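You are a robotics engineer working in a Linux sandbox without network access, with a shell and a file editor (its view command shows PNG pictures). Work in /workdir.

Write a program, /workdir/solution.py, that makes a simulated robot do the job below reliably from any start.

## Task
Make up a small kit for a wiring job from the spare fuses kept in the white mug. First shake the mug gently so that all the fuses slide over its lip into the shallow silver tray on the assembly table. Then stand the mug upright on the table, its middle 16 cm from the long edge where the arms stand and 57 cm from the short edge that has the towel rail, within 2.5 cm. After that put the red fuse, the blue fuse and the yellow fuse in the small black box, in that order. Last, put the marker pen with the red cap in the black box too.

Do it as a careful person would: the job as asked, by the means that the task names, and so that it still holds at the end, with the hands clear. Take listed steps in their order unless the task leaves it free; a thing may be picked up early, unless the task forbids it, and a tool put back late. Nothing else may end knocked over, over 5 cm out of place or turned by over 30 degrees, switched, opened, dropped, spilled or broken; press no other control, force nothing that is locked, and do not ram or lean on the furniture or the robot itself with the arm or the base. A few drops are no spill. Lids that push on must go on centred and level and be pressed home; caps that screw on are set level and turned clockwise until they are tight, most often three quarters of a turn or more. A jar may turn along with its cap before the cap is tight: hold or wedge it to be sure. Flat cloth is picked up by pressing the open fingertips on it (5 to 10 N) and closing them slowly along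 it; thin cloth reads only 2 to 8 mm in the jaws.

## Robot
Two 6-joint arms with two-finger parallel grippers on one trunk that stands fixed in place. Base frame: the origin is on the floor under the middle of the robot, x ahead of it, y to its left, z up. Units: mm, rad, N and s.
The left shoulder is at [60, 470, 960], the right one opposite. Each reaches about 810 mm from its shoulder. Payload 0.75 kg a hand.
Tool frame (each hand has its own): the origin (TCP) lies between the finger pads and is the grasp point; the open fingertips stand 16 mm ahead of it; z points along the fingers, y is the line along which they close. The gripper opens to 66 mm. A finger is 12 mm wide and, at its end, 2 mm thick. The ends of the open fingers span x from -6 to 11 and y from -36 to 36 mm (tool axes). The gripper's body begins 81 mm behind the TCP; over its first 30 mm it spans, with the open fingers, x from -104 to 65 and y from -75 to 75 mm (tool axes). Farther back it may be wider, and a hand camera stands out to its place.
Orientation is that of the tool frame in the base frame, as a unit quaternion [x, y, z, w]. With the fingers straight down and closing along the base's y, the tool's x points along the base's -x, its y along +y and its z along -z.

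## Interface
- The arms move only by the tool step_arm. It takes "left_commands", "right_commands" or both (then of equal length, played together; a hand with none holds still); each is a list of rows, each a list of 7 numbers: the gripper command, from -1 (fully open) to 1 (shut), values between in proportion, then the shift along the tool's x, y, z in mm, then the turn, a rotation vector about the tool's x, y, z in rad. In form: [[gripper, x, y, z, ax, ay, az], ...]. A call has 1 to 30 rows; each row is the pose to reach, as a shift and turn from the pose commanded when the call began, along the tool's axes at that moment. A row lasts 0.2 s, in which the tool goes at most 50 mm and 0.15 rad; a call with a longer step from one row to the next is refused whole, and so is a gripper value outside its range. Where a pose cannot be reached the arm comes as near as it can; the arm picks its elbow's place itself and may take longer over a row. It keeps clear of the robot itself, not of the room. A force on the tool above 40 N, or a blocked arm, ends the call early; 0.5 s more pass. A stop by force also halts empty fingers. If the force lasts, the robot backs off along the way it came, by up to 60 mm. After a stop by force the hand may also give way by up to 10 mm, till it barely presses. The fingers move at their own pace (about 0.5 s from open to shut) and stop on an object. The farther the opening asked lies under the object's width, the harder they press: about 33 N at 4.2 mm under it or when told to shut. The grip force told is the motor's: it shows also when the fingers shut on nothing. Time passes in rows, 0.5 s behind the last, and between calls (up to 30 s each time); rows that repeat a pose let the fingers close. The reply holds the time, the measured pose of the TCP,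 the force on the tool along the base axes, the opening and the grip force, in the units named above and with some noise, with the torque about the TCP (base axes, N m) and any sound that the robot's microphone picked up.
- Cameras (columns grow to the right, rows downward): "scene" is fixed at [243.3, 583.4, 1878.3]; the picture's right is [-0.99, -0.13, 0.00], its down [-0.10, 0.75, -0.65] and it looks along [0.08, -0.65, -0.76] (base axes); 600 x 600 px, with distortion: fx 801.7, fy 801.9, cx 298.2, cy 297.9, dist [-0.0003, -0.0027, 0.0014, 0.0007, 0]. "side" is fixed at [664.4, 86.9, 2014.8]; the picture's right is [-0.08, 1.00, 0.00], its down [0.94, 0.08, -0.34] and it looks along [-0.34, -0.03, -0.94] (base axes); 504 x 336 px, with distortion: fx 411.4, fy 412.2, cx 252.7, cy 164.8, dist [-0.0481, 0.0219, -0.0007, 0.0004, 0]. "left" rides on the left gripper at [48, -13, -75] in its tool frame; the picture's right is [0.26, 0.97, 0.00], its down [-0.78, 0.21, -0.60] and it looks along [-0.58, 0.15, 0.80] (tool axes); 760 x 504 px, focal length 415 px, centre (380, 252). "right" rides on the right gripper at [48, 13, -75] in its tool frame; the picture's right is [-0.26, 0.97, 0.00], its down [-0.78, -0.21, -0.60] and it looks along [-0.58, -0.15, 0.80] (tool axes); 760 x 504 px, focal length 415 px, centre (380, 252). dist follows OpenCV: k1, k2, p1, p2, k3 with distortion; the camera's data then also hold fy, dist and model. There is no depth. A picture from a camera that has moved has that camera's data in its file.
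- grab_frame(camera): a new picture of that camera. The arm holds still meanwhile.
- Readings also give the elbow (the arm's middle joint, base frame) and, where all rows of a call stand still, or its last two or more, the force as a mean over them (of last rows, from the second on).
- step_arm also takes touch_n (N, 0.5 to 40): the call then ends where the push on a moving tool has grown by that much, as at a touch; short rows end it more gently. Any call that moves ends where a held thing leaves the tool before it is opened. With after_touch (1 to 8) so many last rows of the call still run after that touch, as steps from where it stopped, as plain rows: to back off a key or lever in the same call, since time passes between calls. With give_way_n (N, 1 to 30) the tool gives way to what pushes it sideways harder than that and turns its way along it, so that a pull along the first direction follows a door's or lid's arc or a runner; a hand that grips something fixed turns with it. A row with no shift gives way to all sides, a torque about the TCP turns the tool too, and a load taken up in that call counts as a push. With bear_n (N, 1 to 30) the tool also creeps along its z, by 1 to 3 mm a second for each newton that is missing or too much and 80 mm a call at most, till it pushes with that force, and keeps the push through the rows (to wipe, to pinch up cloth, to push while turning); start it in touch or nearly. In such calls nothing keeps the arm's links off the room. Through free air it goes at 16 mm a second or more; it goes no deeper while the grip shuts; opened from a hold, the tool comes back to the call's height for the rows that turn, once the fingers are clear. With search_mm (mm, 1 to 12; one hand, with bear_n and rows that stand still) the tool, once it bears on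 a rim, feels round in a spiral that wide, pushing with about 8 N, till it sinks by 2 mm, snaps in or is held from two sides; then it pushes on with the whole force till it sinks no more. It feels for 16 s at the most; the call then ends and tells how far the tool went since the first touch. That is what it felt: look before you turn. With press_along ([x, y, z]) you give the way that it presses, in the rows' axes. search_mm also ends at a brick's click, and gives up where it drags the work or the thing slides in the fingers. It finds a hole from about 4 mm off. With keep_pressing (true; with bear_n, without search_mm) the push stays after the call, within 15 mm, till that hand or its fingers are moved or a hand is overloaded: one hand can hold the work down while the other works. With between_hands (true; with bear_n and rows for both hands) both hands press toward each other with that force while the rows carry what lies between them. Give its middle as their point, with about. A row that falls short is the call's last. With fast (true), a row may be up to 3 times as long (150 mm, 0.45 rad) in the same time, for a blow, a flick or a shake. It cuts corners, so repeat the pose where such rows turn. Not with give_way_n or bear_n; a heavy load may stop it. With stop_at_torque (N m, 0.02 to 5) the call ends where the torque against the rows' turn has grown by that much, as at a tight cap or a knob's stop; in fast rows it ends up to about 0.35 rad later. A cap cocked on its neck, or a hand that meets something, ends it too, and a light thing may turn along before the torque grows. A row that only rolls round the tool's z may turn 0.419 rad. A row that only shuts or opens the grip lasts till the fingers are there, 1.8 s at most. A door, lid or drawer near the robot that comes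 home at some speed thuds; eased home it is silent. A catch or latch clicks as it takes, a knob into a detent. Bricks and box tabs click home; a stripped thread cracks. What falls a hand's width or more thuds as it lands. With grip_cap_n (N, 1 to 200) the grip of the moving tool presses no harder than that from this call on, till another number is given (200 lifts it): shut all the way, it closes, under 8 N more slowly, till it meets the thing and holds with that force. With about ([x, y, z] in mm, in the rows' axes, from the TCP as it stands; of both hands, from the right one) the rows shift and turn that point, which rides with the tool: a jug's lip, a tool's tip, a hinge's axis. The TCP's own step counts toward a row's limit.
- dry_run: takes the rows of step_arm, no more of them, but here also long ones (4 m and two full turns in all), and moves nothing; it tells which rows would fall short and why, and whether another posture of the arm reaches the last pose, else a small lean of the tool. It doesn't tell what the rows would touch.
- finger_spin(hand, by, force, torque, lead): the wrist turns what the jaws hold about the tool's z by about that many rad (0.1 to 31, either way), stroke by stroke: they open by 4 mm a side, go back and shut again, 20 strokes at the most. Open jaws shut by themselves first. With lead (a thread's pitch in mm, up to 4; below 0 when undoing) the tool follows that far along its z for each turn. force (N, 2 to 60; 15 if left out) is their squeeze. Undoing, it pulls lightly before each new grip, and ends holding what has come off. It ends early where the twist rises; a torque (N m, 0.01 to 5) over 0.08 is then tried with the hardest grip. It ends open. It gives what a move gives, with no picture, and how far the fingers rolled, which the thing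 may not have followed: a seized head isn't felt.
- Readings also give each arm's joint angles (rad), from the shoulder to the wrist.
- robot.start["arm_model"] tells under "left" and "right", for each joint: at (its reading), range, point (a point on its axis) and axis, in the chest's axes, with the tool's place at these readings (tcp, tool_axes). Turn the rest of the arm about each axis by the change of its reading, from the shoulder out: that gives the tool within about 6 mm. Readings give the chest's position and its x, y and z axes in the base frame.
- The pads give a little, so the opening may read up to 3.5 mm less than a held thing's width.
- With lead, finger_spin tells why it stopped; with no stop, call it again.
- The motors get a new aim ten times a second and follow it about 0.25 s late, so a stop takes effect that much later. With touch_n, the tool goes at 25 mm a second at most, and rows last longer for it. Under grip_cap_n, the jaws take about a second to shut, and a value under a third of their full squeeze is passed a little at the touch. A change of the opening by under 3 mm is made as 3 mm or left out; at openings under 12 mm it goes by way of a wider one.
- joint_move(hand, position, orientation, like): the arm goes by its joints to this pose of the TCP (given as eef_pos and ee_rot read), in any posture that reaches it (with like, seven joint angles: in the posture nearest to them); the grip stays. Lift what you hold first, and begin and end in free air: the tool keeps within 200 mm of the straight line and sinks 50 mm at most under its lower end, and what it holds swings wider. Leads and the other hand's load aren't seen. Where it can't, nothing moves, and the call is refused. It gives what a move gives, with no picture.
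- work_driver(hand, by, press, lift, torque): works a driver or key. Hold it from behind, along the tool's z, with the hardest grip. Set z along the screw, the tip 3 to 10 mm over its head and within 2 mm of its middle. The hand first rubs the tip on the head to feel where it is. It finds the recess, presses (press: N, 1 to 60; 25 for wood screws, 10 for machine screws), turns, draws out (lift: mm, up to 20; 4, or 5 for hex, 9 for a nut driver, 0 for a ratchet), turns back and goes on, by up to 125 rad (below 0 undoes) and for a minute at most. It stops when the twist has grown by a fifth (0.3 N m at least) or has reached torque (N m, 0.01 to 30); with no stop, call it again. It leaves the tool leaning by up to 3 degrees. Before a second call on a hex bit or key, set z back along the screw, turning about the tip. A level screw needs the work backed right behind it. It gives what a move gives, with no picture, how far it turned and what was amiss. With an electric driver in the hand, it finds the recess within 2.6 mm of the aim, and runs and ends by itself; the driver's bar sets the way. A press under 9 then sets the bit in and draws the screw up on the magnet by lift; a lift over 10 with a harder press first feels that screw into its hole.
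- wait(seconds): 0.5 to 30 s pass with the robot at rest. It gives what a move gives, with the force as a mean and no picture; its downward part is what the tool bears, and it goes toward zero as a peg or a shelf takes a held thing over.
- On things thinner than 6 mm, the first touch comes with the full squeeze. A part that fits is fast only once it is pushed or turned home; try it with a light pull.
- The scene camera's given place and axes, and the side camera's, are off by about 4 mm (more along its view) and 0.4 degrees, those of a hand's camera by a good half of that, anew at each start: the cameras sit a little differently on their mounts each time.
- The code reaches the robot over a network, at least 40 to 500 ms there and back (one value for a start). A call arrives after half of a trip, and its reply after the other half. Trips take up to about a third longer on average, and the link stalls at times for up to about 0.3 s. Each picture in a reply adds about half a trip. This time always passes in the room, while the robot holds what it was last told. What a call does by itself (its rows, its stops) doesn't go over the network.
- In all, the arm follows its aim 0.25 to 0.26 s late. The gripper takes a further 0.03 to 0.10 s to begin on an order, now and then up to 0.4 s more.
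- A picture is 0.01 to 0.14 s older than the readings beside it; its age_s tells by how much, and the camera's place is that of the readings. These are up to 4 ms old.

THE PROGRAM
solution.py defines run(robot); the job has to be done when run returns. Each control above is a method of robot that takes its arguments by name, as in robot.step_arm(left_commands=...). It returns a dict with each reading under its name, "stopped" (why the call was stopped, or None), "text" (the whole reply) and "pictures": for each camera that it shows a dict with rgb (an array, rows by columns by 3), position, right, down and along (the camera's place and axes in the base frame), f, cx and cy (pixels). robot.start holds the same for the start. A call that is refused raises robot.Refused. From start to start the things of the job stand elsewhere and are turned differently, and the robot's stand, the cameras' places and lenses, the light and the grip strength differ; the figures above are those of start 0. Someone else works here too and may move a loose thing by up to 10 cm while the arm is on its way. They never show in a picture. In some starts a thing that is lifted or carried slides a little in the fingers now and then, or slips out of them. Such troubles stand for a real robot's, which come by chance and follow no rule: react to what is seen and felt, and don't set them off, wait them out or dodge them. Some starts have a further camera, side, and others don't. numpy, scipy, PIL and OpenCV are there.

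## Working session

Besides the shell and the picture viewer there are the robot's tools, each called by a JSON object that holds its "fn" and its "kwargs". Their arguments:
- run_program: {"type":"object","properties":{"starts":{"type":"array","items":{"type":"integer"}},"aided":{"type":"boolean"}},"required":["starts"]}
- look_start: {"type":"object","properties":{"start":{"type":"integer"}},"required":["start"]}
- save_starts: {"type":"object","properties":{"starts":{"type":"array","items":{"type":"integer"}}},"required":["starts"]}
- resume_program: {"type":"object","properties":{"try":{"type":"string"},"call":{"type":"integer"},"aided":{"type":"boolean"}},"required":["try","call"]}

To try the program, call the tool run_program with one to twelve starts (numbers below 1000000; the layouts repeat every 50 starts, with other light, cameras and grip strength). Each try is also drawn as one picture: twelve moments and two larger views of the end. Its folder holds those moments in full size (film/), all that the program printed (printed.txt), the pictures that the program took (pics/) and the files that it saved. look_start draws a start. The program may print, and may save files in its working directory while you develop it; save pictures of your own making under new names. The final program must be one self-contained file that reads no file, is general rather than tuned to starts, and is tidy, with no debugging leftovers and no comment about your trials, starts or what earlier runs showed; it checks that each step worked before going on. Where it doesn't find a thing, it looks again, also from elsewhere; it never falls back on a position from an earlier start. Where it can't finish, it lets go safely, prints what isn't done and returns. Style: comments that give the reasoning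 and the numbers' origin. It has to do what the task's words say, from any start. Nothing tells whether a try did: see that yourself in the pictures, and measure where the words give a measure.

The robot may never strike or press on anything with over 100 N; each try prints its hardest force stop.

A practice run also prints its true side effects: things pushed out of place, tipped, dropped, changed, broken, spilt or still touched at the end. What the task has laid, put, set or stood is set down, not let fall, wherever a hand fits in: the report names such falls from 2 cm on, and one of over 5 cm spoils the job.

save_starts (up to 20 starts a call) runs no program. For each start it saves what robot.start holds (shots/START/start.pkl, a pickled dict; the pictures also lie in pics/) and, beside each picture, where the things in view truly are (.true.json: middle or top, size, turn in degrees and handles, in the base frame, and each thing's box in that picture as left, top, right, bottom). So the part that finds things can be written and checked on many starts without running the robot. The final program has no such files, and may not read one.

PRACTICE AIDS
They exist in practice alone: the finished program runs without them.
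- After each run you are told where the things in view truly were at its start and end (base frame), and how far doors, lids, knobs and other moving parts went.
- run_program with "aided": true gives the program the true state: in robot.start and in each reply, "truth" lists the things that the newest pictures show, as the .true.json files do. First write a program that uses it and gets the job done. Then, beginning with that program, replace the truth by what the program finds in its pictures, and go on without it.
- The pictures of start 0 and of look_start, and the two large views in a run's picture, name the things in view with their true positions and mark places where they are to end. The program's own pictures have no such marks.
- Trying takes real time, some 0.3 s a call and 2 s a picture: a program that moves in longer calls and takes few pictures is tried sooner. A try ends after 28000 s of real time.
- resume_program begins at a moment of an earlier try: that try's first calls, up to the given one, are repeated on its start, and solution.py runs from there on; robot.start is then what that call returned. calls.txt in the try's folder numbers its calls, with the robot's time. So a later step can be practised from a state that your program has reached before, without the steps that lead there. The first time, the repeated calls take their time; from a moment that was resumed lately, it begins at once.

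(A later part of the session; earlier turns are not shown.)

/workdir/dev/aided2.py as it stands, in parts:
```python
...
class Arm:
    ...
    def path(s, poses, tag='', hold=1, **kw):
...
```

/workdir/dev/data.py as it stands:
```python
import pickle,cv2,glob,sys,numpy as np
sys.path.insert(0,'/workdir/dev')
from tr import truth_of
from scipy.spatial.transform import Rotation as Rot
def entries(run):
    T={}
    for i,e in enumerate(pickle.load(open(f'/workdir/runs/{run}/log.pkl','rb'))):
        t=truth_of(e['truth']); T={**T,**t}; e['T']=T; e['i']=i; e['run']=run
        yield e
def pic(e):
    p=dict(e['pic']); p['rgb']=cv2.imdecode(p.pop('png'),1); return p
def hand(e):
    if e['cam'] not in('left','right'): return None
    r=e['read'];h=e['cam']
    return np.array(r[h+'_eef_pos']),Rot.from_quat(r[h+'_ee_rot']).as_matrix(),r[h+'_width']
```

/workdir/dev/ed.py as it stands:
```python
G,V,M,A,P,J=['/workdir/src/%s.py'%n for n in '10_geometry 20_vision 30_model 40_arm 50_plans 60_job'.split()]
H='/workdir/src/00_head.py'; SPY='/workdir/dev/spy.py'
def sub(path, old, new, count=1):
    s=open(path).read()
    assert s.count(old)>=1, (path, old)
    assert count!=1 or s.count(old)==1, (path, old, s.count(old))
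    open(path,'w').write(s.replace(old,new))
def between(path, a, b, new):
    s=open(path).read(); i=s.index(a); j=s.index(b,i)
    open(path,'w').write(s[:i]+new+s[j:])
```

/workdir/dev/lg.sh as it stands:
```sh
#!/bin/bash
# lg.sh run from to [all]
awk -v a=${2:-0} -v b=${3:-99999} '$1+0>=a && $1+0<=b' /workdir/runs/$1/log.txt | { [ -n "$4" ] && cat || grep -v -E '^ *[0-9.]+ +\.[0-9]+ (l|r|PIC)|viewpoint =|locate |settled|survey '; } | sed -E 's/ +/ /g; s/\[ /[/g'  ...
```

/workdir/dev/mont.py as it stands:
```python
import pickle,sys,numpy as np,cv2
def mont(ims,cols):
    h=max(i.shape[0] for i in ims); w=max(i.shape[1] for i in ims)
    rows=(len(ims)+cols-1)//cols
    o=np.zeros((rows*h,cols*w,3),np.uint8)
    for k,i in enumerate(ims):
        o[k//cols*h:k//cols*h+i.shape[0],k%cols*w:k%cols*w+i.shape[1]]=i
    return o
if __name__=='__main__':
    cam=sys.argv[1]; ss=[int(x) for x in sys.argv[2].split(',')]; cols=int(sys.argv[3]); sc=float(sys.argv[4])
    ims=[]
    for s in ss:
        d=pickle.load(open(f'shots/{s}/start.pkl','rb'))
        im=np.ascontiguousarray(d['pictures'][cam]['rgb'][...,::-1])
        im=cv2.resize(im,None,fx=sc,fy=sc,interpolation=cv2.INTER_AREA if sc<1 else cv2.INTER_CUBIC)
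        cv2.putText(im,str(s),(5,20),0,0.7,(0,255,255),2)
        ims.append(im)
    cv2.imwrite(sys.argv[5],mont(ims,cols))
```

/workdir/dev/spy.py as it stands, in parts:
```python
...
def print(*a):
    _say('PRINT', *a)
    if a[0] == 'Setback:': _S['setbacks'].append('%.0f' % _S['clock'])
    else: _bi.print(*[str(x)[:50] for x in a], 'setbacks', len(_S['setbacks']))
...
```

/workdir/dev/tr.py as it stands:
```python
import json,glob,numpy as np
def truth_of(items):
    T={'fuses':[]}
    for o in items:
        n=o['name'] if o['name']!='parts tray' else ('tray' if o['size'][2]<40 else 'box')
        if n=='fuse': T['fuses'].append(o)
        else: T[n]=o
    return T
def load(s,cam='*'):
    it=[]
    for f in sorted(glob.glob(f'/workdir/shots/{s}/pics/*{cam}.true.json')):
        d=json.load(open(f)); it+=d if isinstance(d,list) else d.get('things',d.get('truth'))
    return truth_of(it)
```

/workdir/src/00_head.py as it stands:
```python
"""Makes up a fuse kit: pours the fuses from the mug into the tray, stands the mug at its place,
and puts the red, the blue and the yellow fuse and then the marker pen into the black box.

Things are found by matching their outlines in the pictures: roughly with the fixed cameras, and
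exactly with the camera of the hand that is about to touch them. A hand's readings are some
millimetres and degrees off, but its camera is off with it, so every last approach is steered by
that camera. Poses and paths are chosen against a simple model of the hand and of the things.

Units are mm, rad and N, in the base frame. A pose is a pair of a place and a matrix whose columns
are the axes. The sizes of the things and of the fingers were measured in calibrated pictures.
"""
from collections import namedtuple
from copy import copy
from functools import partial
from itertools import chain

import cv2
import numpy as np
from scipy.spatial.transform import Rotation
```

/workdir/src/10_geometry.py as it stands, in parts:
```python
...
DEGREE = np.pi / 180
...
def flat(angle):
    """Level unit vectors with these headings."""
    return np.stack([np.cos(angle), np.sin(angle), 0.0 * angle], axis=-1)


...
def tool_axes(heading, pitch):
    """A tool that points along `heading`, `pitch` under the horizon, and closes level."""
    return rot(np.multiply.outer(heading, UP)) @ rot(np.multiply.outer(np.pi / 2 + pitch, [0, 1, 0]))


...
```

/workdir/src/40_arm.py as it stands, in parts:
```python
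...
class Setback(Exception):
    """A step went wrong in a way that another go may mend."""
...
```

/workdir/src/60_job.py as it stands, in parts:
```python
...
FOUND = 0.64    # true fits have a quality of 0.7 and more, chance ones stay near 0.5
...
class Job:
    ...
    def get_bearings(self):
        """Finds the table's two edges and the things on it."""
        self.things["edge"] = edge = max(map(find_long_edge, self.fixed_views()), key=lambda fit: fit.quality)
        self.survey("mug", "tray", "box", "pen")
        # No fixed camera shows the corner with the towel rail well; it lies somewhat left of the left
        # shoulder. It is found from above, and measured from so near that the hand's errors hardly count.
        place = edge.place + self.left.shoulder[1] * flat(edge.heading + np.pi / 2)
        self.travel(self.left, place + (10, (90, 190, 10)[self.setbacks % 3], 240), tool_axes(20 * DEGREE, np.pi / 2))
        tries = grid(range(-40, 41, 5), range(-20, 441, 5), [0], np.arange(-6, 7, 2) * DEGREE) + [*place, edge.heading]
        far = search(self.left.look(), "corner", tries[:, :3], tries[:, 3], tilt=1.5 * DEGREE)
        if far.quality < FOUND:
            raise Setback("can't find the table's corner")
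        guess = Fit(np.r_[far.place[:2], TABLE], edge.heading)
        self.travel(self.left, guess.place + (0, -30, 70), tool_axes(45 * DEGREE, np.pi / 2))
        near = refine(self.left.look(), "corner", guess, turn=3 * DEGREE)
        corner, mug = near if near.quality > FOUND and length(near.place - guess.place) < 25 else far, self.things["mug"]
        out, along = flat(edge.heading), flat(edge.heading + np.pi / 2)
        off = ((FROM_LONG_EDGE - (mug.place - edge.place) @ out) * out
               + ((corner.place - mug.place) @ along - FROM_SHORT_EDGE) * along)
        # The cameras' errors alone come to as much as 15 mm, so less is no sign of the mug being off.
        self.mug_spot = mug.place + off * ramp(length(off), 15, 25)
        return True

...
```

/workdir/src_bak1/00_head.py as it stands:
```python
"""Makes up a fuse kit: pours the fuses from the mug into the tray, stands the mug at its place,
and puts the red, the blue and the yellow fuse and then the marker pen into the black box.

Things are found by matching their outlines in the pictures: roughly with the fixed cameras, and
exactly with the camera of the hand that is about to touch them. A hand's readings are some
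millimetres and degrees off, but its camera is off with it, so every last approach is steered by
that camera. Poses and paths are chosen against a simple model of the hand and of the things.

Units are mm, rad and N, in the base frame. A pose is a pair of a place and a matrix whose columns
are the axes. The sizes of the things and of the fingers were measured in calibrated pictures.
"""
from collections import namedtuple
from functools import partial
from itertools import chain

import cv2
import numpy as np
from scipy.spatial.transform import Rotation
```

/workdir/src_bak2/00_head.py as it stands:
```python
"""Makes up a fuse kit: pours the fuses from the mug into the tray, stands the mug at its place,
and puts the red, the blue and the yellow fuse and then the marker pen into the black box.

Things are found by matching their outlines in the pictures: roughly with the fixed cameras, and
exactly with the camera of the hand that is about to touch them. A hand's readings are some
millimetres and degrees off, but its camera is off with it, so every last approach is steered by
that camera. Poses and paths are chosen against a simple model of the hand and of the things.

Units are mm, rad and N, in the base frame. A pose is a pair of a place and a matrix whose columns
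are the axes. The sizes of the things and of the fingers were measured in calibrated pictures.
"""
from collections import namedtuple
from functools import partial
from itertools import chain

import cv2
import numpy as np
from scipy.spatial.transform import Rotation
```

View /workdir/v/a.png

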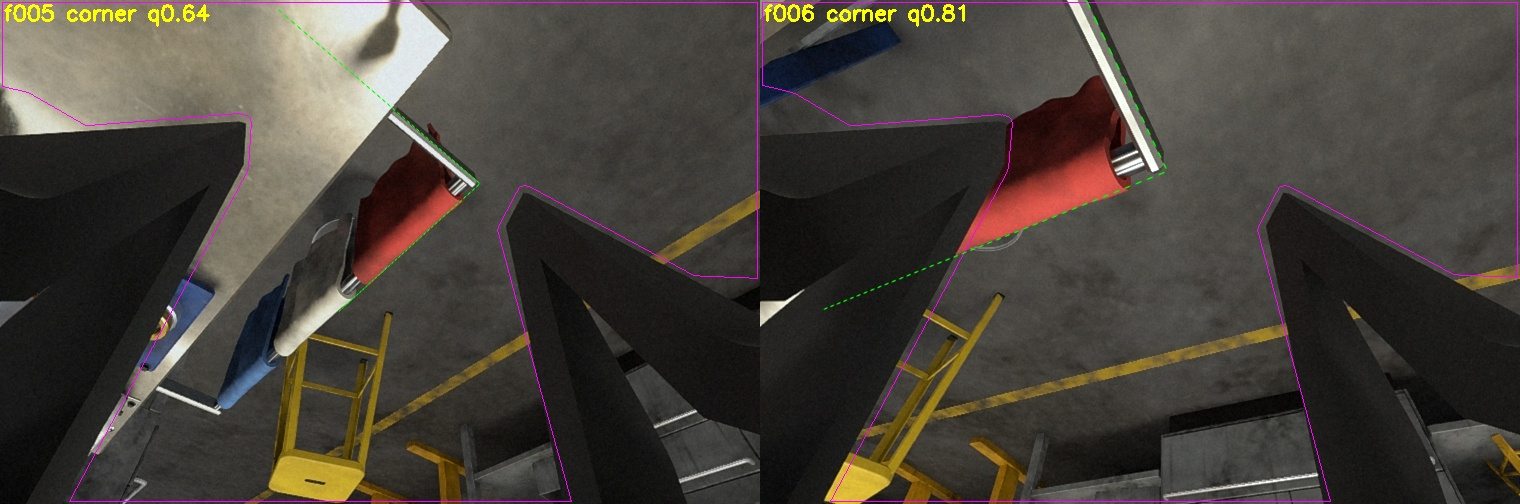

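```bash
cd /workdir; ls runs | tr '\n' ' '; echo; grep -h " corner " runs/01[5-8]*/log.txt | sed -E 's/ +/ /g' | cut -c1-150 | head -70; ls dev; sed -n 1,40p dev/lib.py
```

```text
004_start3 005_start3 006_start3 007_start3 008_start3 009_start3 010_start3 011_start0 011_start1 011_start17 011_start2 011_start34 011_start4 011_start5 011_start6 012_start2 012_start6 013_start2 014_start2 015_start0 015_start1 015_start17 015_start3 015_start34 015_start4 016_start3 016_start34 017_start0 017_start1 017_start17 017_start34 017_start4 017_start5 017_start7 017_start8 018_start0 018_start1 018_start10 018_start17 018_start19 018_start2 018_start20 018_start28 018_start34 018_start38 018_start47 018_start8 
 12.3 #5 search corner [318.2 650.6 920. ] h 1 tilt [-0.3 0.6] q 0.82 seen 0.69 ERR [-1.8 0.6 -0. ] yaw 1.3 ttilt 0 0.5s
 16.2 #6 search corner [365.9 703.6 920.2] h 0 tilt [-0.2 0.1] q 0.66 seen 0.70 ERR [45.9 53.6 0.2] yaw 0.5 ttilt 0 0.5s
 13.0 #5 search corner [263.6 600.1 920. ] h -5 tilt [-0. -0.] q 0.84 seen 0.49 ERR [-6.4 0.1 0. ] yaw -5.0 ttilt 0 0.5s
 16.7 #6 search corner [319.6 642.4 919.7] h -5 tilt [0.1 0.6] q 0.66 seen 0.57 ERR [49.6 42.4 -0.3] yaw -5.5 ttilt 0 0.5s
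 10.8 #5 search corner [374. 690.4 919.7] h 0 tilt [-0.3 -0.6] q 0.79 seen 0.82 ERR [ 3. -9.6 -0.3] yaw 0.0 ttilt 0 0.5s
 14.7 #6 search corner [375.5 696.7 918.5] h 1 tilt [-0.2 0.1] q 0.83 seen 0.46 ERR [ 4.5 -3.3 -1.5] yaw 1.2 ttilt 0 0.5s
 10.9 #5 search corner [268.8 689.2 920. ] h 1 tilt [0.1 0.3] q 0.80 seen 0.79 ERR [ -1.2 -10.8 0. ] yaw 0.7 ttilt 0 0.5s
 14.9 #6 search corner [318.5 733.4 918.7] h 5 tilt [0.1 0.7] q 0.65 seen 0.74 ERR [48.5 33.4 -1.3] yaw 4.9 ttilt 0 0.5s
 11.9 #5 search corner [408.9 756.7 919.4] h 3 tilt [-0.3 1.4] q 0.80 seen 0.81 ERR [-11.1 6.7 -0.6] yaw 3.4 ttilt 0 0.4s
 16.0 #6 search corner [463.2 800. 917.3] h 9 tilt [-0.2 0.7] q 0.62 seen 0.70 ERR [43.2 50. -2.7] yaw 9.2 ttilt 0 0.5s
 32.7 #11 search corner [404.3 667. 919.8] h 3 tilt [-0.1 0.2] q 0.68 seen 0.74 ERR [-15.7 -83. -0.2] yaw 3.2 ttilt 0 0.5s
 37.5 #12 search corner [396.2 732.4 923.4] h 13 tilt [ 1.9 -2.1] q 0.58 seen 0.72 ERR [-23.8 -17.6 3.4] yaw 13.1 ttilt 0 0.5s
 55.0 #17 search corner [470. 854.9 920.5] h 3 tilt [-0.7 0.1] q 0.65 seen 0.99 ERR [ 50. 104.9 0.5] yaw 2.9 ttilt 0 0.5s
 58.8 #18 search corner [491.2 855.6 916.4] h 2 tilt [-0.1 0.6] q 0.80 seen 0.39 ERR [ 71.2 105.6 -3.6] yaw 2.0 ttilt 0 0.4s
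 8.8 #5 search corner [273. 702.3 916.8] h -1 tilt [-0.9 0.4] q 0.79 seen 0.84 ERR [ 3. 2.3 -3.2] yaw -1.1 ttilt 0 0.6s
 12.3 #6 search corner [319.2 747.8 915.9] h -3 tilt [-0.2 0.3] q 0.67 seen 0.66 ERR [49.2 47.8 -4.1] yaw -2.8 ttilt 0 0.5s
 14.2 #5 search corner [316.3 650.2 919.5] h 1 tilt [-0.1 0.1] q 0.82 seen 0.68 ERR [-3.7 0.2 -0.5] yaw 0.9 ttilt 0 0.5s
 18.0 #6 refine corner [323.5 651.7 914. ] h 0 tilt [-0.7 0.7] q 0.82 seen 0.52 ERR [ 3.5 1.7 -6. ] yaw 0.4 ttilt 0 0.3s
 14.4 #5 search corner [263.6 600.6 919.1] h -5 tilt [-0.1 0.1] q 0.84 seen 0.49 ERR [-6.4 0.6 -0.9] yaw -5.0 ttilt 0 0.3s
 18.0 #6 refine corner [266.2 596.1 917. ] h 1 tilt [-1.6 0.9] q 0.67 seen 0.46 ERR [-3.8 -3.9 -3. ] yaw 0.8 ttilt 0 0.3s
 12.4 #5 search corner [373.6 692.3 918.1] h -0 tilt [-0.5 -0.8] q 0.79 seen 0.83 ERR [ 2.6 -7.7 -1.9] yaw -0.0 ttilt 0 0.3s
 15.8 #6 refine corner [376.3 696.4 916.9] h 2 tilt [0.1 0.7] q 0.83 seen 0.59 ERR [ 5.3 -3.6 -3.1] yaw 1.5 ttilt 0 0.3s
 10.8 #5 search corner [409.2 758.7 917.2] h 3 tilt [-0.3 1.4] q 0.79 seen 0.81 ERR [-10.8 8.7 -2.8] yaw 3.4 ttilt 0 0.3s
 14.8 #6 refine corner [416.2 749.6 915.9] h 2 tilt [-1.2 0.3] q 0.81 seen 0.43 ERR [-3.8 -0.4 -4.1] yaw 1.7 ttilt 0 0.2s
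 7.0 #5 search corner [274.5 700.1 917. ] h -1 tilt [-0.6 0.7] q 0.78 seen 0.84 ERR [ 4.5 0.1 -3. ] yaw -1.0 ttilt 0 0.4s
 10.2 #6 refine corner [272.6 695.7 916. ] h -1 tilt [-0.8 2.1] q 0.83 seen 0.49 ERR [ 2.6 -4.3 -4. ] yaw -1.0 ttilt 0 0.2s
 10.6 #5 search corner [325.8 698. 918.9] h -1 tilt [-0.2 -0.5] q 0.77 seen 0.87 ERR [ 5.8 -2. -1.1] yaw -1.2 ttilt 0 0.5s
 14.2 #6 refine corner [325.7 697.8 917.8] h -1 tilt [-0.2 0.6] q 0.83 seen 0.51 ERR [ 5.7 -2.2 -2.2] yaw -1.0 ttilt 0 0.3s
 7.4 #5 search corner [322.9 657.3 918.2] h 1 tilt [-0.5 0.3] q 0.78 seen 0.77 ERR [ 2.9 6.3 -1.8] yaw 0.8 ttilt 0 0.5s
 10.7 #6 refine corner [322.5 653.9 918.1] h 0 tilt [-0.5 0.2] q 0.83 seen 0.50 ERR [ 2.5 2.9 -1.9] yaw 0.3 ttilt 0 0.4s
 12.5 #5 search corner [270.1 690.9 918.9] h -0 tilt [-0.4 0.4] q 0.81 seen 0.84 ERR [ 0.1 -9.1 -1.1] yaw -0.3 ttilt 0 0.3s
 16.3 #6 refine corner [277.3 692.5 917.1] h 0 tilt [-0.2 2.2] q 0.85 seen 0.56 ERR [ 7.3 -7.5 -2.9] yaw 0.5 ttilt 0 0.4s
 14.8 #5 search corner [318.6 650.2 920.3] h 1 tilt [-0.3 0.8] q 0.82 seen 0.68 ERR [-1.4 0.2 0.3] yaw 1.5 ttilt 0 0.5s
 18.8 #6 refine corner [322.6 650.9 916.4] h 0 tilt [-0.9 0.7] q 0.82 seen 0.51 ERR [ 2.6 0.9 -3.6] yaw 0.4 ttilt 0 0.2s
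 14.2 #5 search corner [333.4 697. 919.1] h -5 tilt [-0.7 0.2] q 0.64 seen 0.98 ERR [63.4 97. -0.9] yaw -5.3 ttilt 0 0.5s
 18.0 #6 refine corner [342.2 693.5 917.4] h -5 tilt [0.5 2.5] q 0.81 seen 0.43 ERR [72.2 93.5 -2.6] yaw -5.1 ttilt 0 0.4s
 12.0 #5 search corner [264.8 691. 919.2] h 2 tilt [-0.2 0.8] q 0.79 seen 0.86 ERR [-5.2 -9. -0.8] yaw 1.9 ttilt 0 0.4s
 15.6 #6 refine corner [274.8 690.4 919. ] h 2 tilt [-0. 2.] q 0.85 seen 0.55 ERR [ 4.8 -9.6 -1. ] yaw 2.2 ttilt 0 0.2s
 13.7 #5 search corner [374.1 691.8 918.7] h -0 tilt [-0.5 -0.7] q 0.79 seen 0.84 ERR [ 3.1 -8.2 -1.3] yaw -0.1 ttilt 0 0.6s
 17.7 #6 refine corner [376. 696.6 916.2] h 1 tilt [0.3 0.3] q 0.83 seen 0.59 ERR [ 5. -3.4 -3.8] yaw 1.3 ttilt 0 0.2s
 8.9 #5 search corner [324.6 650. 916.9] h 3 tilt [-0.2 -1.1] q 0.81 seen 0.81 ERR [ 4.6 -1. -3.1] yaw 3.5 ttilt 0 0.5s
 12.4 #6 refine corner [324.1 652. 914.3] h 4 tilt [ 1.2 -0.8] q 0.84 seen 0.60 ERR [ 4.1 1. -5.7] yaw 4.5 ttilt 0 0.4s
 9.5 #5 search corner [262.3 707. 917.7] h 0 tilt [-0.3 0.4] q 0.77 seen 0.85 ERR [-7.7 7. -2.3] yaw 0.4 ttilt 0 0.3s
 13.5 #6 refine corner [268.4 699.4 914.9] h -1 tilt [-1.4 1.1] q 0.80 seen 0.43 ERR [-1.6 -0.6 -5.1] yaw -0.6 ttilt 0 0.3s
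 11.2 #5 search corner [210.8 714.6 920.5] h -1 tilt [0.1 0.1] q 0.79 seen 0.88 ERR [-9.2 14.6 0.5] yaw -1.2 ttilt 0 0.6s
 14.8 #6 refine corner [214.1 705.5 916.8] h -3 tilt [-0.8 1.7] q 0.80 seen 0.44 ERR [-5.9 5.5 -3.2] yaw -3.4 ttilt 0 0.4s
 9.3 #5 search corner [319.4 670.9 921.4] h 1 tilt [ 0.5 -0.4] q 0.79 seen 0.73 ERR [ -0.6 -29.1 1.4] yaw 1.1 ttilt 0 0.3s
 12.4 #6 refine corner [324.9 685.7 919.5] h 3 tilt [-0.3 0.3] q 0.84 seen 0.66 ERR [ 4.9 -14.3 -0.5] yaw 3.4 ttilt 0 0.3s
 12.7 #5 search corner [408.9 757.8 918.8] h 3 tilt [-0.3 1.2] q 0.79 seen 0.81 ERR [-11.1 7.8 -1.2] yaw 3.2 ttilt 0 0.5s
 17.1 #6 refine corner [417.3 749.7 914.7] h 2 tilt [-0.7 0.8] q 0.82 seen 0.41 ERR [-2.7 -0.3 -5.3] yaw 1.6 ttilt 0 0.4s
 9.4 #5 search corner [322.6 748.1 920.9] h -0 tilt [0.4 0.2] q 0.82 seen 0.85 ERR [ 2.6 -1.9 0.9] yaw -0.1 ttilt 0 0.5s
 13.2 #6 refine corner [324.3 748.8 916.1] h -0 tilt [-0.4 0.8] q 0.84 seen 0.51 ERR [ 4.3 -1.2 -3.9] yaw -0.5 ttilt 0 0.4s
 12.7 #5 search corner [276.9 658.4 917.9] h 2 tilt [ 0.4 -1.2] q 0.81 seen 0.80 ERR [ 6.9 8.4 -2.1] yaw 1.7 ttilt 0 0.4s
 15.9 #6 refine corner [274.7 659.9 913.9] h 2 tilt [-0.7 0.4] q 0.84 seen 0.54 ERR [ 4.7 9.9 -6.1] yaw 2.1 ttilt 0 0.3s
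 12.7 #5 search corner [270.2 688.7 919. ] h -0 tilt [-0. 0.5] q 0.81 seen 0.82 ERR [ 0.2 -11.3 -1. ] yaw -0.3 ttilt 0 0.5s
 17.0 #6 refine corner [276.1 691.7 917.7] h 0 tilt [0. 1.4] q 0.85 seen 0.55 ERR [ 6.1 -8.3 -2.3] yaw 0.2 ttilt 0 0.3s
aided.py
aided2.py
base.py
build.sh
data.py
e1.py
e2.py
e3.py
e4.py
ed.py
fm.py
lag.py
last.sh
lg.sh
lib.py
mont.py
mp.py
ov.py
rl.py
show.py
spy.py
summ.py
t3.py
t_arm.py
t_arm2.py
t_col.py
t_corner.py
t_dims.py
t_edge.py
t_edge2.py
t_finger.py
t_fuse.py
t_fuse2.py
t_hand.py
t_handle.py
t_handle2.py
t_job.py
t_lay.py
t_map.py
t_mug.py
t_mugs.py
t_pen.py
t_plan.py
t_scene.py
t_vis.py
tr.py
import glob,sys,pickle,time,cv2,numpy as np
sys.path.insert(0,'/workdir/dev')
from data import *
from tr import load
from mont import mont
np.set_printoptions(precision=1,suppress=True,linewidth=200)
for _f in sorted(glob.glob('/workdir/src/*.py')): exec(compile(open(_f).read(),_f,'exec'))
def true_fit(T,n):
    o=T['marker pen' if n=='pen' else n]; a=np.radians(o['yaw']); c=np.array(o['centre'],float)
    if n=='mug': c-=19*flat(a)
    return Fit(np.array([c[0],c[1],c[2] if n=='pen' else 920.]),a)
def true_corner(T):
    top=T['assembly table']['top']; return np.array([top[0]-412,top[1]+923,920.])
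def canvas(view,sc=1):
    im=np.ascontiguousarray(view.rgb[...,::-1]).copy()
    cs,_=cv2.findContours(view.open,cv2.RETR_LIST,cv2.CHAIN_APPROX_SIMPLE); cv2.drawContours(im,cs,-1,(255,0,255),1)
    return im if sc==1 else cv2.resize(im,None,fx=sc,fy=sc,interpolation=cv2.INTER_CUBIC)
def draw(view,name,fit,im=None,col=(0,255,0),sc=1):
    marks=SHAPES[name]
    if im is None: im=canvas(view,sc)
    R=rot(fit.tilt)@rot(fit.heading*UP); o=fit.place if name=='pen' or name in FUSES else view.pivot+rot(fit.tilt)@(fit.place-view.pivot)
    for m in marks:
        P=o+R@m[:3];t=R@m[3:6];c=P-view.eye
        if (R@m[6:9])@c>0: continue
        s=np.cross(t,c);d=np.linalg.norm(s);s/=d;r=m[9]
        P=P+np.cross(t,s)*r*r/d+s*r*np.sqrt(max(0,1-r*r/d/d))
        if (P-view.eye)@view.axes[2]<5: continue
        a,b=(np.clip(view.pixels(np.array([P-1.5*t,P+1.5*t]))*sc-0.5,-3000,3000)*16).astype(int)
        if m[10]==0: cv2.line(im,tuple(a),tuple(b),col,1,cv2.LINE_AA,4)
        elif name not in FUSES: cv2.circle(im,tuple((a+b)//2),24,(255,128,0),-1,cv2.LINE_AA,4)
    return im
_M={}
def view_of(e,at=None):
    p=pic(e); h=hand(e)
    if h:
        key=(e['run'],e['cam'])
        if key not in _M:
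            st=[x for x in entries(e['run']) if x['cam']==e['cam'] and hand(x)[2]>60][:3]
            _M[key]=max((mount_error(pic(x),*hand(x)) for x in st),key=lambda x:x[1])[0]
        p['position']=p['position']-h[1]@_M[key]
```

```bash
cd /workdir; python - <<'E'
import sys; sys.path.insert(0,'dev')
from ed import *
sub(J,"place + (10, (90, 190, 10)[self.setbacks % 3], 240), tool_axes(20 * DEGREE, np.pi / 2))","place + (-25, (90, 190, 10)[self.setbacks % 3], 240), tool_axes(5 * DEGREE, np.pi / 2))")
sub(J,"        if far.quality < FOUND:\n            raise Setback(\"can't find the table's corner\")","        if far.quality < FOUND or abs((far.place - edge.place) @ flat(edge.heading)) > 30:    # as the rail's corner is\n            raise Setback(\"can't find the table's corner\")")
E
grep -n "box_up pen" runs/018_start38/log.txt | head -2; grep -n "box_up pen" runs/018_start47/log.txt | head -2; t=$(grep "box_up pen" runs/018_start38/log.txt | head -1 | awk '{print $1}'); W=190 dev/lg.sh 018_start38 $t $(python -c "print($t+150)")
```

```text
535: 500.7  box_up pen
575: 542.1  box_up pen
563: 467.6  box_up pen
604: 507.9  box_up pen
 500.7 #71 search box [416.9 -213.4 916.7] h 168 tilt [1.3 0.6] q 0.95 seen 0.77 ERR [-4.1 3.6 -2.8] yaw 4.8 ttilt 0 0.4s
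 500.7 #72 find_fuse red fuse [422.3 -213.4 926.3] h 154 tilt [0.6 -0.6] q 0.96 seen 1.00 ERR [-4.3 4.2 -1.8] yaw 3.9 ttilt 180 1.1s
 500.7 #73 find_fuse blue fuse [391.3 -210.5 932.4] h 336 tilt [0.8 -0.2] q 0.99 seen 1.00 ERR [-6.3 1. 0.5] yaw 5.5 ttilt 16 1.4s
 500.7 #74 find_fuse yellow fuse [437.7 -244.9 935.9] h 337 tilt [-34.2 -78.3] q 0.95 seen 1.00 ERR [-2.9 4.6 -2.1] yaw 3.0 ttilt 90 1.7s
 500.7 fuses_in = red fuse blue fuse yellow fuse 
 500.7 TRUE fuses [([424.0, -223.0, 928.0], 150.0, 180), ([400.0, -206.0, 932.0], 150.0, 16), ([443.0, -244.0, 938.0], -116.0, 90)]
 500.7 box_up = True 
 500.7 box_up pen
 500.7 fuses_in box
 507.5 #75 search box [418.5 -215.3 916.6] h 168 tilt [2.1 1.5] q 0.96 seen 0.76 ERR [-2.5 1.7 -2.9] yaw 4.7 ttilt 0 0.6s
 507.5 #76 find_fuse red fuse [423.9 -215.6 926.3] h 156 tilt [-0.1 -1.6] q 0.96 seen 1.00 ERR [-2.5 1.9 -1.8] yaw 5.9 ttilt 180 1.5s
 507.5 #77 find_fuse blue fuse [393.2 -212.5 930.3] h 334 tilt [-2.8 -3.4] q 0.98 seen 1.00 ERR [-4.2 -1.1 -1.8] yaw 4.1 ttilt 16 1.3s
 507.5 #78 find_fuse yellow fuse [440. -247.3 935.9] h 336 tilt [36.7 83.8] q 0.96 seen 1.00 ERR [-0.6 2.2 -2.2] yaw 1.9 ttilt 90 1.2s
 507.5 fuses_in = red fuse blue fuse yellow fuse 
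 507.5 TRUE fuses [([424.0, -223.0, 928.0], 150.0, 180), ([400.0, -206.0, 932.0], 150.0, 16), ([443.0, -244.0, 938.0], -116.0, 90)]
 515.1 #79 search pen [351. 8.3 927.7] h 86 tilt [-2.4 -0.1] q 0.96 seen 1.00 ERR [-6. -3.7 -1.3] yaw 3.8 ttilt 0 0.6s
 515.1 grasp = Plan(0.3 at [350.9 7.2 937.8] h 86 p 70 open 34) 
 515.1 take right pen Plan(0.3 at [350.9 7.2 937.8] h 86 p 70 open 34)
 515.1 steer right pen Plan(0.3 at [350.9 7.2 937.8] h 86 p 70 open 34) 70 30
 522.4 #80 refine pen [357.3 10.8 927.7] h 85 tilt [-1.3 -0.3] q 0.94 seen 0.81 ERR [0.3 -1.2 -1.3] yaw 3.2 ttilt 0 0.4s
 525.5 #81 refine pen [357.7 11.6 927.8] h 85 tilt [-1.4 -0.3] q 0.92 seen 0.82 ERR [0.7 -0.4 -1.2] yaw 2.7 ttilt 0 0.4s
 525.5 steer = [357.6 10.5 937.9] [] 
 534.8 press = 2.9 | off [1.8 0.9 3.1]
 542.1 box_up = False 
 542.1 box_up pen
 542.1 put right box
 542.1 drop = Plan(0.8 at [419.9 -214.6 948.4] h -234 p 67 open 24) 
 542.1 steer right box Plan(0.8 at [419.9 -214.6 948.4] h -234 p 67 open 24) 91.0 65.0
 547.0 check_grip right _
 547.0 #82 refine pen [420.5 -213.8 1030.3] h 125 tilt [-13.2 20.6] q 0.96 seen 0.64 ERR [-1.5 3.2 2.3] yaw 2.7 ttilt 5 0.2s
 547.0 LOAD pen [420.5 -213.8 1030.3] tilt 0.9 true(last pic) {'centre': [422.0, -217.0, 1028.0], 'tilt': 5, 'yaw': 122.0}
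 547.0 #83 refine box [424. -209.1 916.9] h 167 tilt [2.9 1.7] q 0.95 seen 0.37 ERR [3. 7.9 -2.6] yaw 3.9 ttilt 0 0.2s
 550.2 check_grip right _
 550.2 #84 refine pen [423.3 -209. 1002.8] h 125 tilt [-11. 16.1] q 0.96 seen 0.64 ERR [-1.7 3. 2.8] yaw 1.7 ttilt 5 0.4s
 550.2 LOAD pen [423.3 -209. 1002.8] tilt 0.1 true(last pic) {'centre': [425.0, -212.0, 1000.0], 'tilt': 5, 'yaw': 123.0}
 550.2 #85 refine box [422.3 -207.3 916.2] h 165 tilt [3.2 1.5] q 0.91 seen 0.35 ERR [1.3 9.7 -3.3] yaw 2.4 ttilt 0 0.4s
 550.2 steer = [422.5 -209.1 946.5] [] 
 569.9 press = 14.7 | off [1.3 1.7 15.1]
 577.2 box_up = False 
 577.2 box_up pen
 577.2 fuses_in box
 582.4 #86 search box [419.6 -212.9 917.1] h 167 tilt [1.3 1.5] q 0.92 seen 0.73 ERR [-2.4 3.1 -2.4] yaw 4.5 ttilt 0 0.6s
 582.4 #87 find_fuse red fuse [399.5 -179.5 937.2] h 309 tilt [-1.4 -18.3] q 0.81 seen 1.00 ERR [6. 28.3 10.5] yaw -21.2 ttilt 0 1.4s
 582.4 #88 find_fuse blue fuse [391.5 -209.2 931.9] h 334 tilt [-1.7 1.6] q 0.91 seen 1.00 ERR [-3.9 0.2 3.6] yaw 4.4 ttilt 0 1.1s
 582.4 #89 find_fuse yellow fuse [436.2 -244.9 939.3] h 205 tilt [-55.5 57.3] q 0.72 seen 1.00 ERR [-9.2 -4.3 3.2] yaw -23.0 ttilt 90 1.1s
 582.4 fuses_in = red fuse blue fuse yellow fuse 
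 582.4 TRUE fuses [([424.0, -222.0, 928.0], 150.0, 180), ([398.0, -204.0, 928.0], 150.0, 0), ([449.0, -245.0, 938.0], -42.0, 90)]
 588.8 #90 search pen [419.1 -207. 949.2] h 128 tilt [-11. -6.6] q 0.89 seen 1.00 ERR [-2.9 3. -1.8] yaw 6.2 ttilt 40 0.6s
 588.8 grasp = Plan(0.0 at [421.1 -209.5 957.2] h -52 p 90 open 34) 
 588.8 take right pen Plan(0.0 at [421.1 -209.5 957.2] h -52 p 90 open 34)
 588.8 steer right pen Plan(0.0 at [421.1 -209.5 957.2] h -52 p 90 open 34) 70 30
 597.1 #91 refine pen [419.8 -211.6 947.9] h 127 tilt [-18.2 -12. ] q 0.94 seen 0.70 ERR [-2.2 -1.6 -3.1] yaw 4.8 ttilt 40 0.3s
 600.2 #92 refine pen [419.2 -213.2 946.3] h 127 tilt [-18.4 -12. ] q 0.92 seen 0.69 ERR [-2.8 -3.2 -4.7] yaw 5.0 ttilt 40 0.3s
 600.2 steer = [421.1 -215.7 954.3] [] 
 610.1 press = 0.2 | off [0.7 0.2 0.2]
 617.5 box_up = False 
 617.5 box_up pen
 617.5 put right box
 617.5 drop = Plan(0.1 at [422.2 -216.3 944.7] h -55 p 66 open 22) 
 617.5 steer right box Plan(0.1 at [422.2 -216.3 944.7] h -55 p 66 open 22) 91.0 65.0
 620.8 check_grip right _
 620.8 #93 refine pen [418.7 -214.1 1025.4] h 125 tilt [2.8 -10.4] q 0.95 seen 0.66 ERR [-2.3 -1.1 -8.6] yaw 5.0 ttilt 33 0.4s
 620.8 LOAD pen [418.7 -214.1 1025.4] tilt 3.6 true(last pic) {'centre': [421.0, -213.0, 1034.0], 'tilt': 33, 'yaw': 120.0}
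 620.8 #94 refine box [415.9 -212. 908.9] h 169 tilt [1.4 0.2] q 0.88 seen 0.34 ERR [-6.1 4. -10.6] yaw 6.3 ttilt 0 0.4s
 624.0 check_grip right _
 624.0 #95 refine pen [413.9 -211.4 988.8] h 133 tilt [-9.6 -24.4] q 0.89 seen 0.83 ERR [-3.1 -0.4 -17.2] yaw 9.5 ttilt 34 0.4s
 624.0 LOAD pen [413.9 -211.4 988.8] tilt 23.4 true(last pic) {'centre': [417.0, -211.0, 1006.0], 'tilt': 34, 'yaw': 123.0}
 624.0 #96 refine box [417.6 -209.3 910.1] h 167 tilt [1.1 0.2] q 0.87 seen 0.34 ERR [-4.4 6.7 -9.4] yaw 4.2 ttilt 0 0.4s
 624.0 steer = [427.3 -219.7 950.3] [] 
 641.6 press = 21.5 | off [1.7 2.6 22.4]
 641.6 PRINT Setback: the pen didn't get down into the box
 641.6 recover 
```

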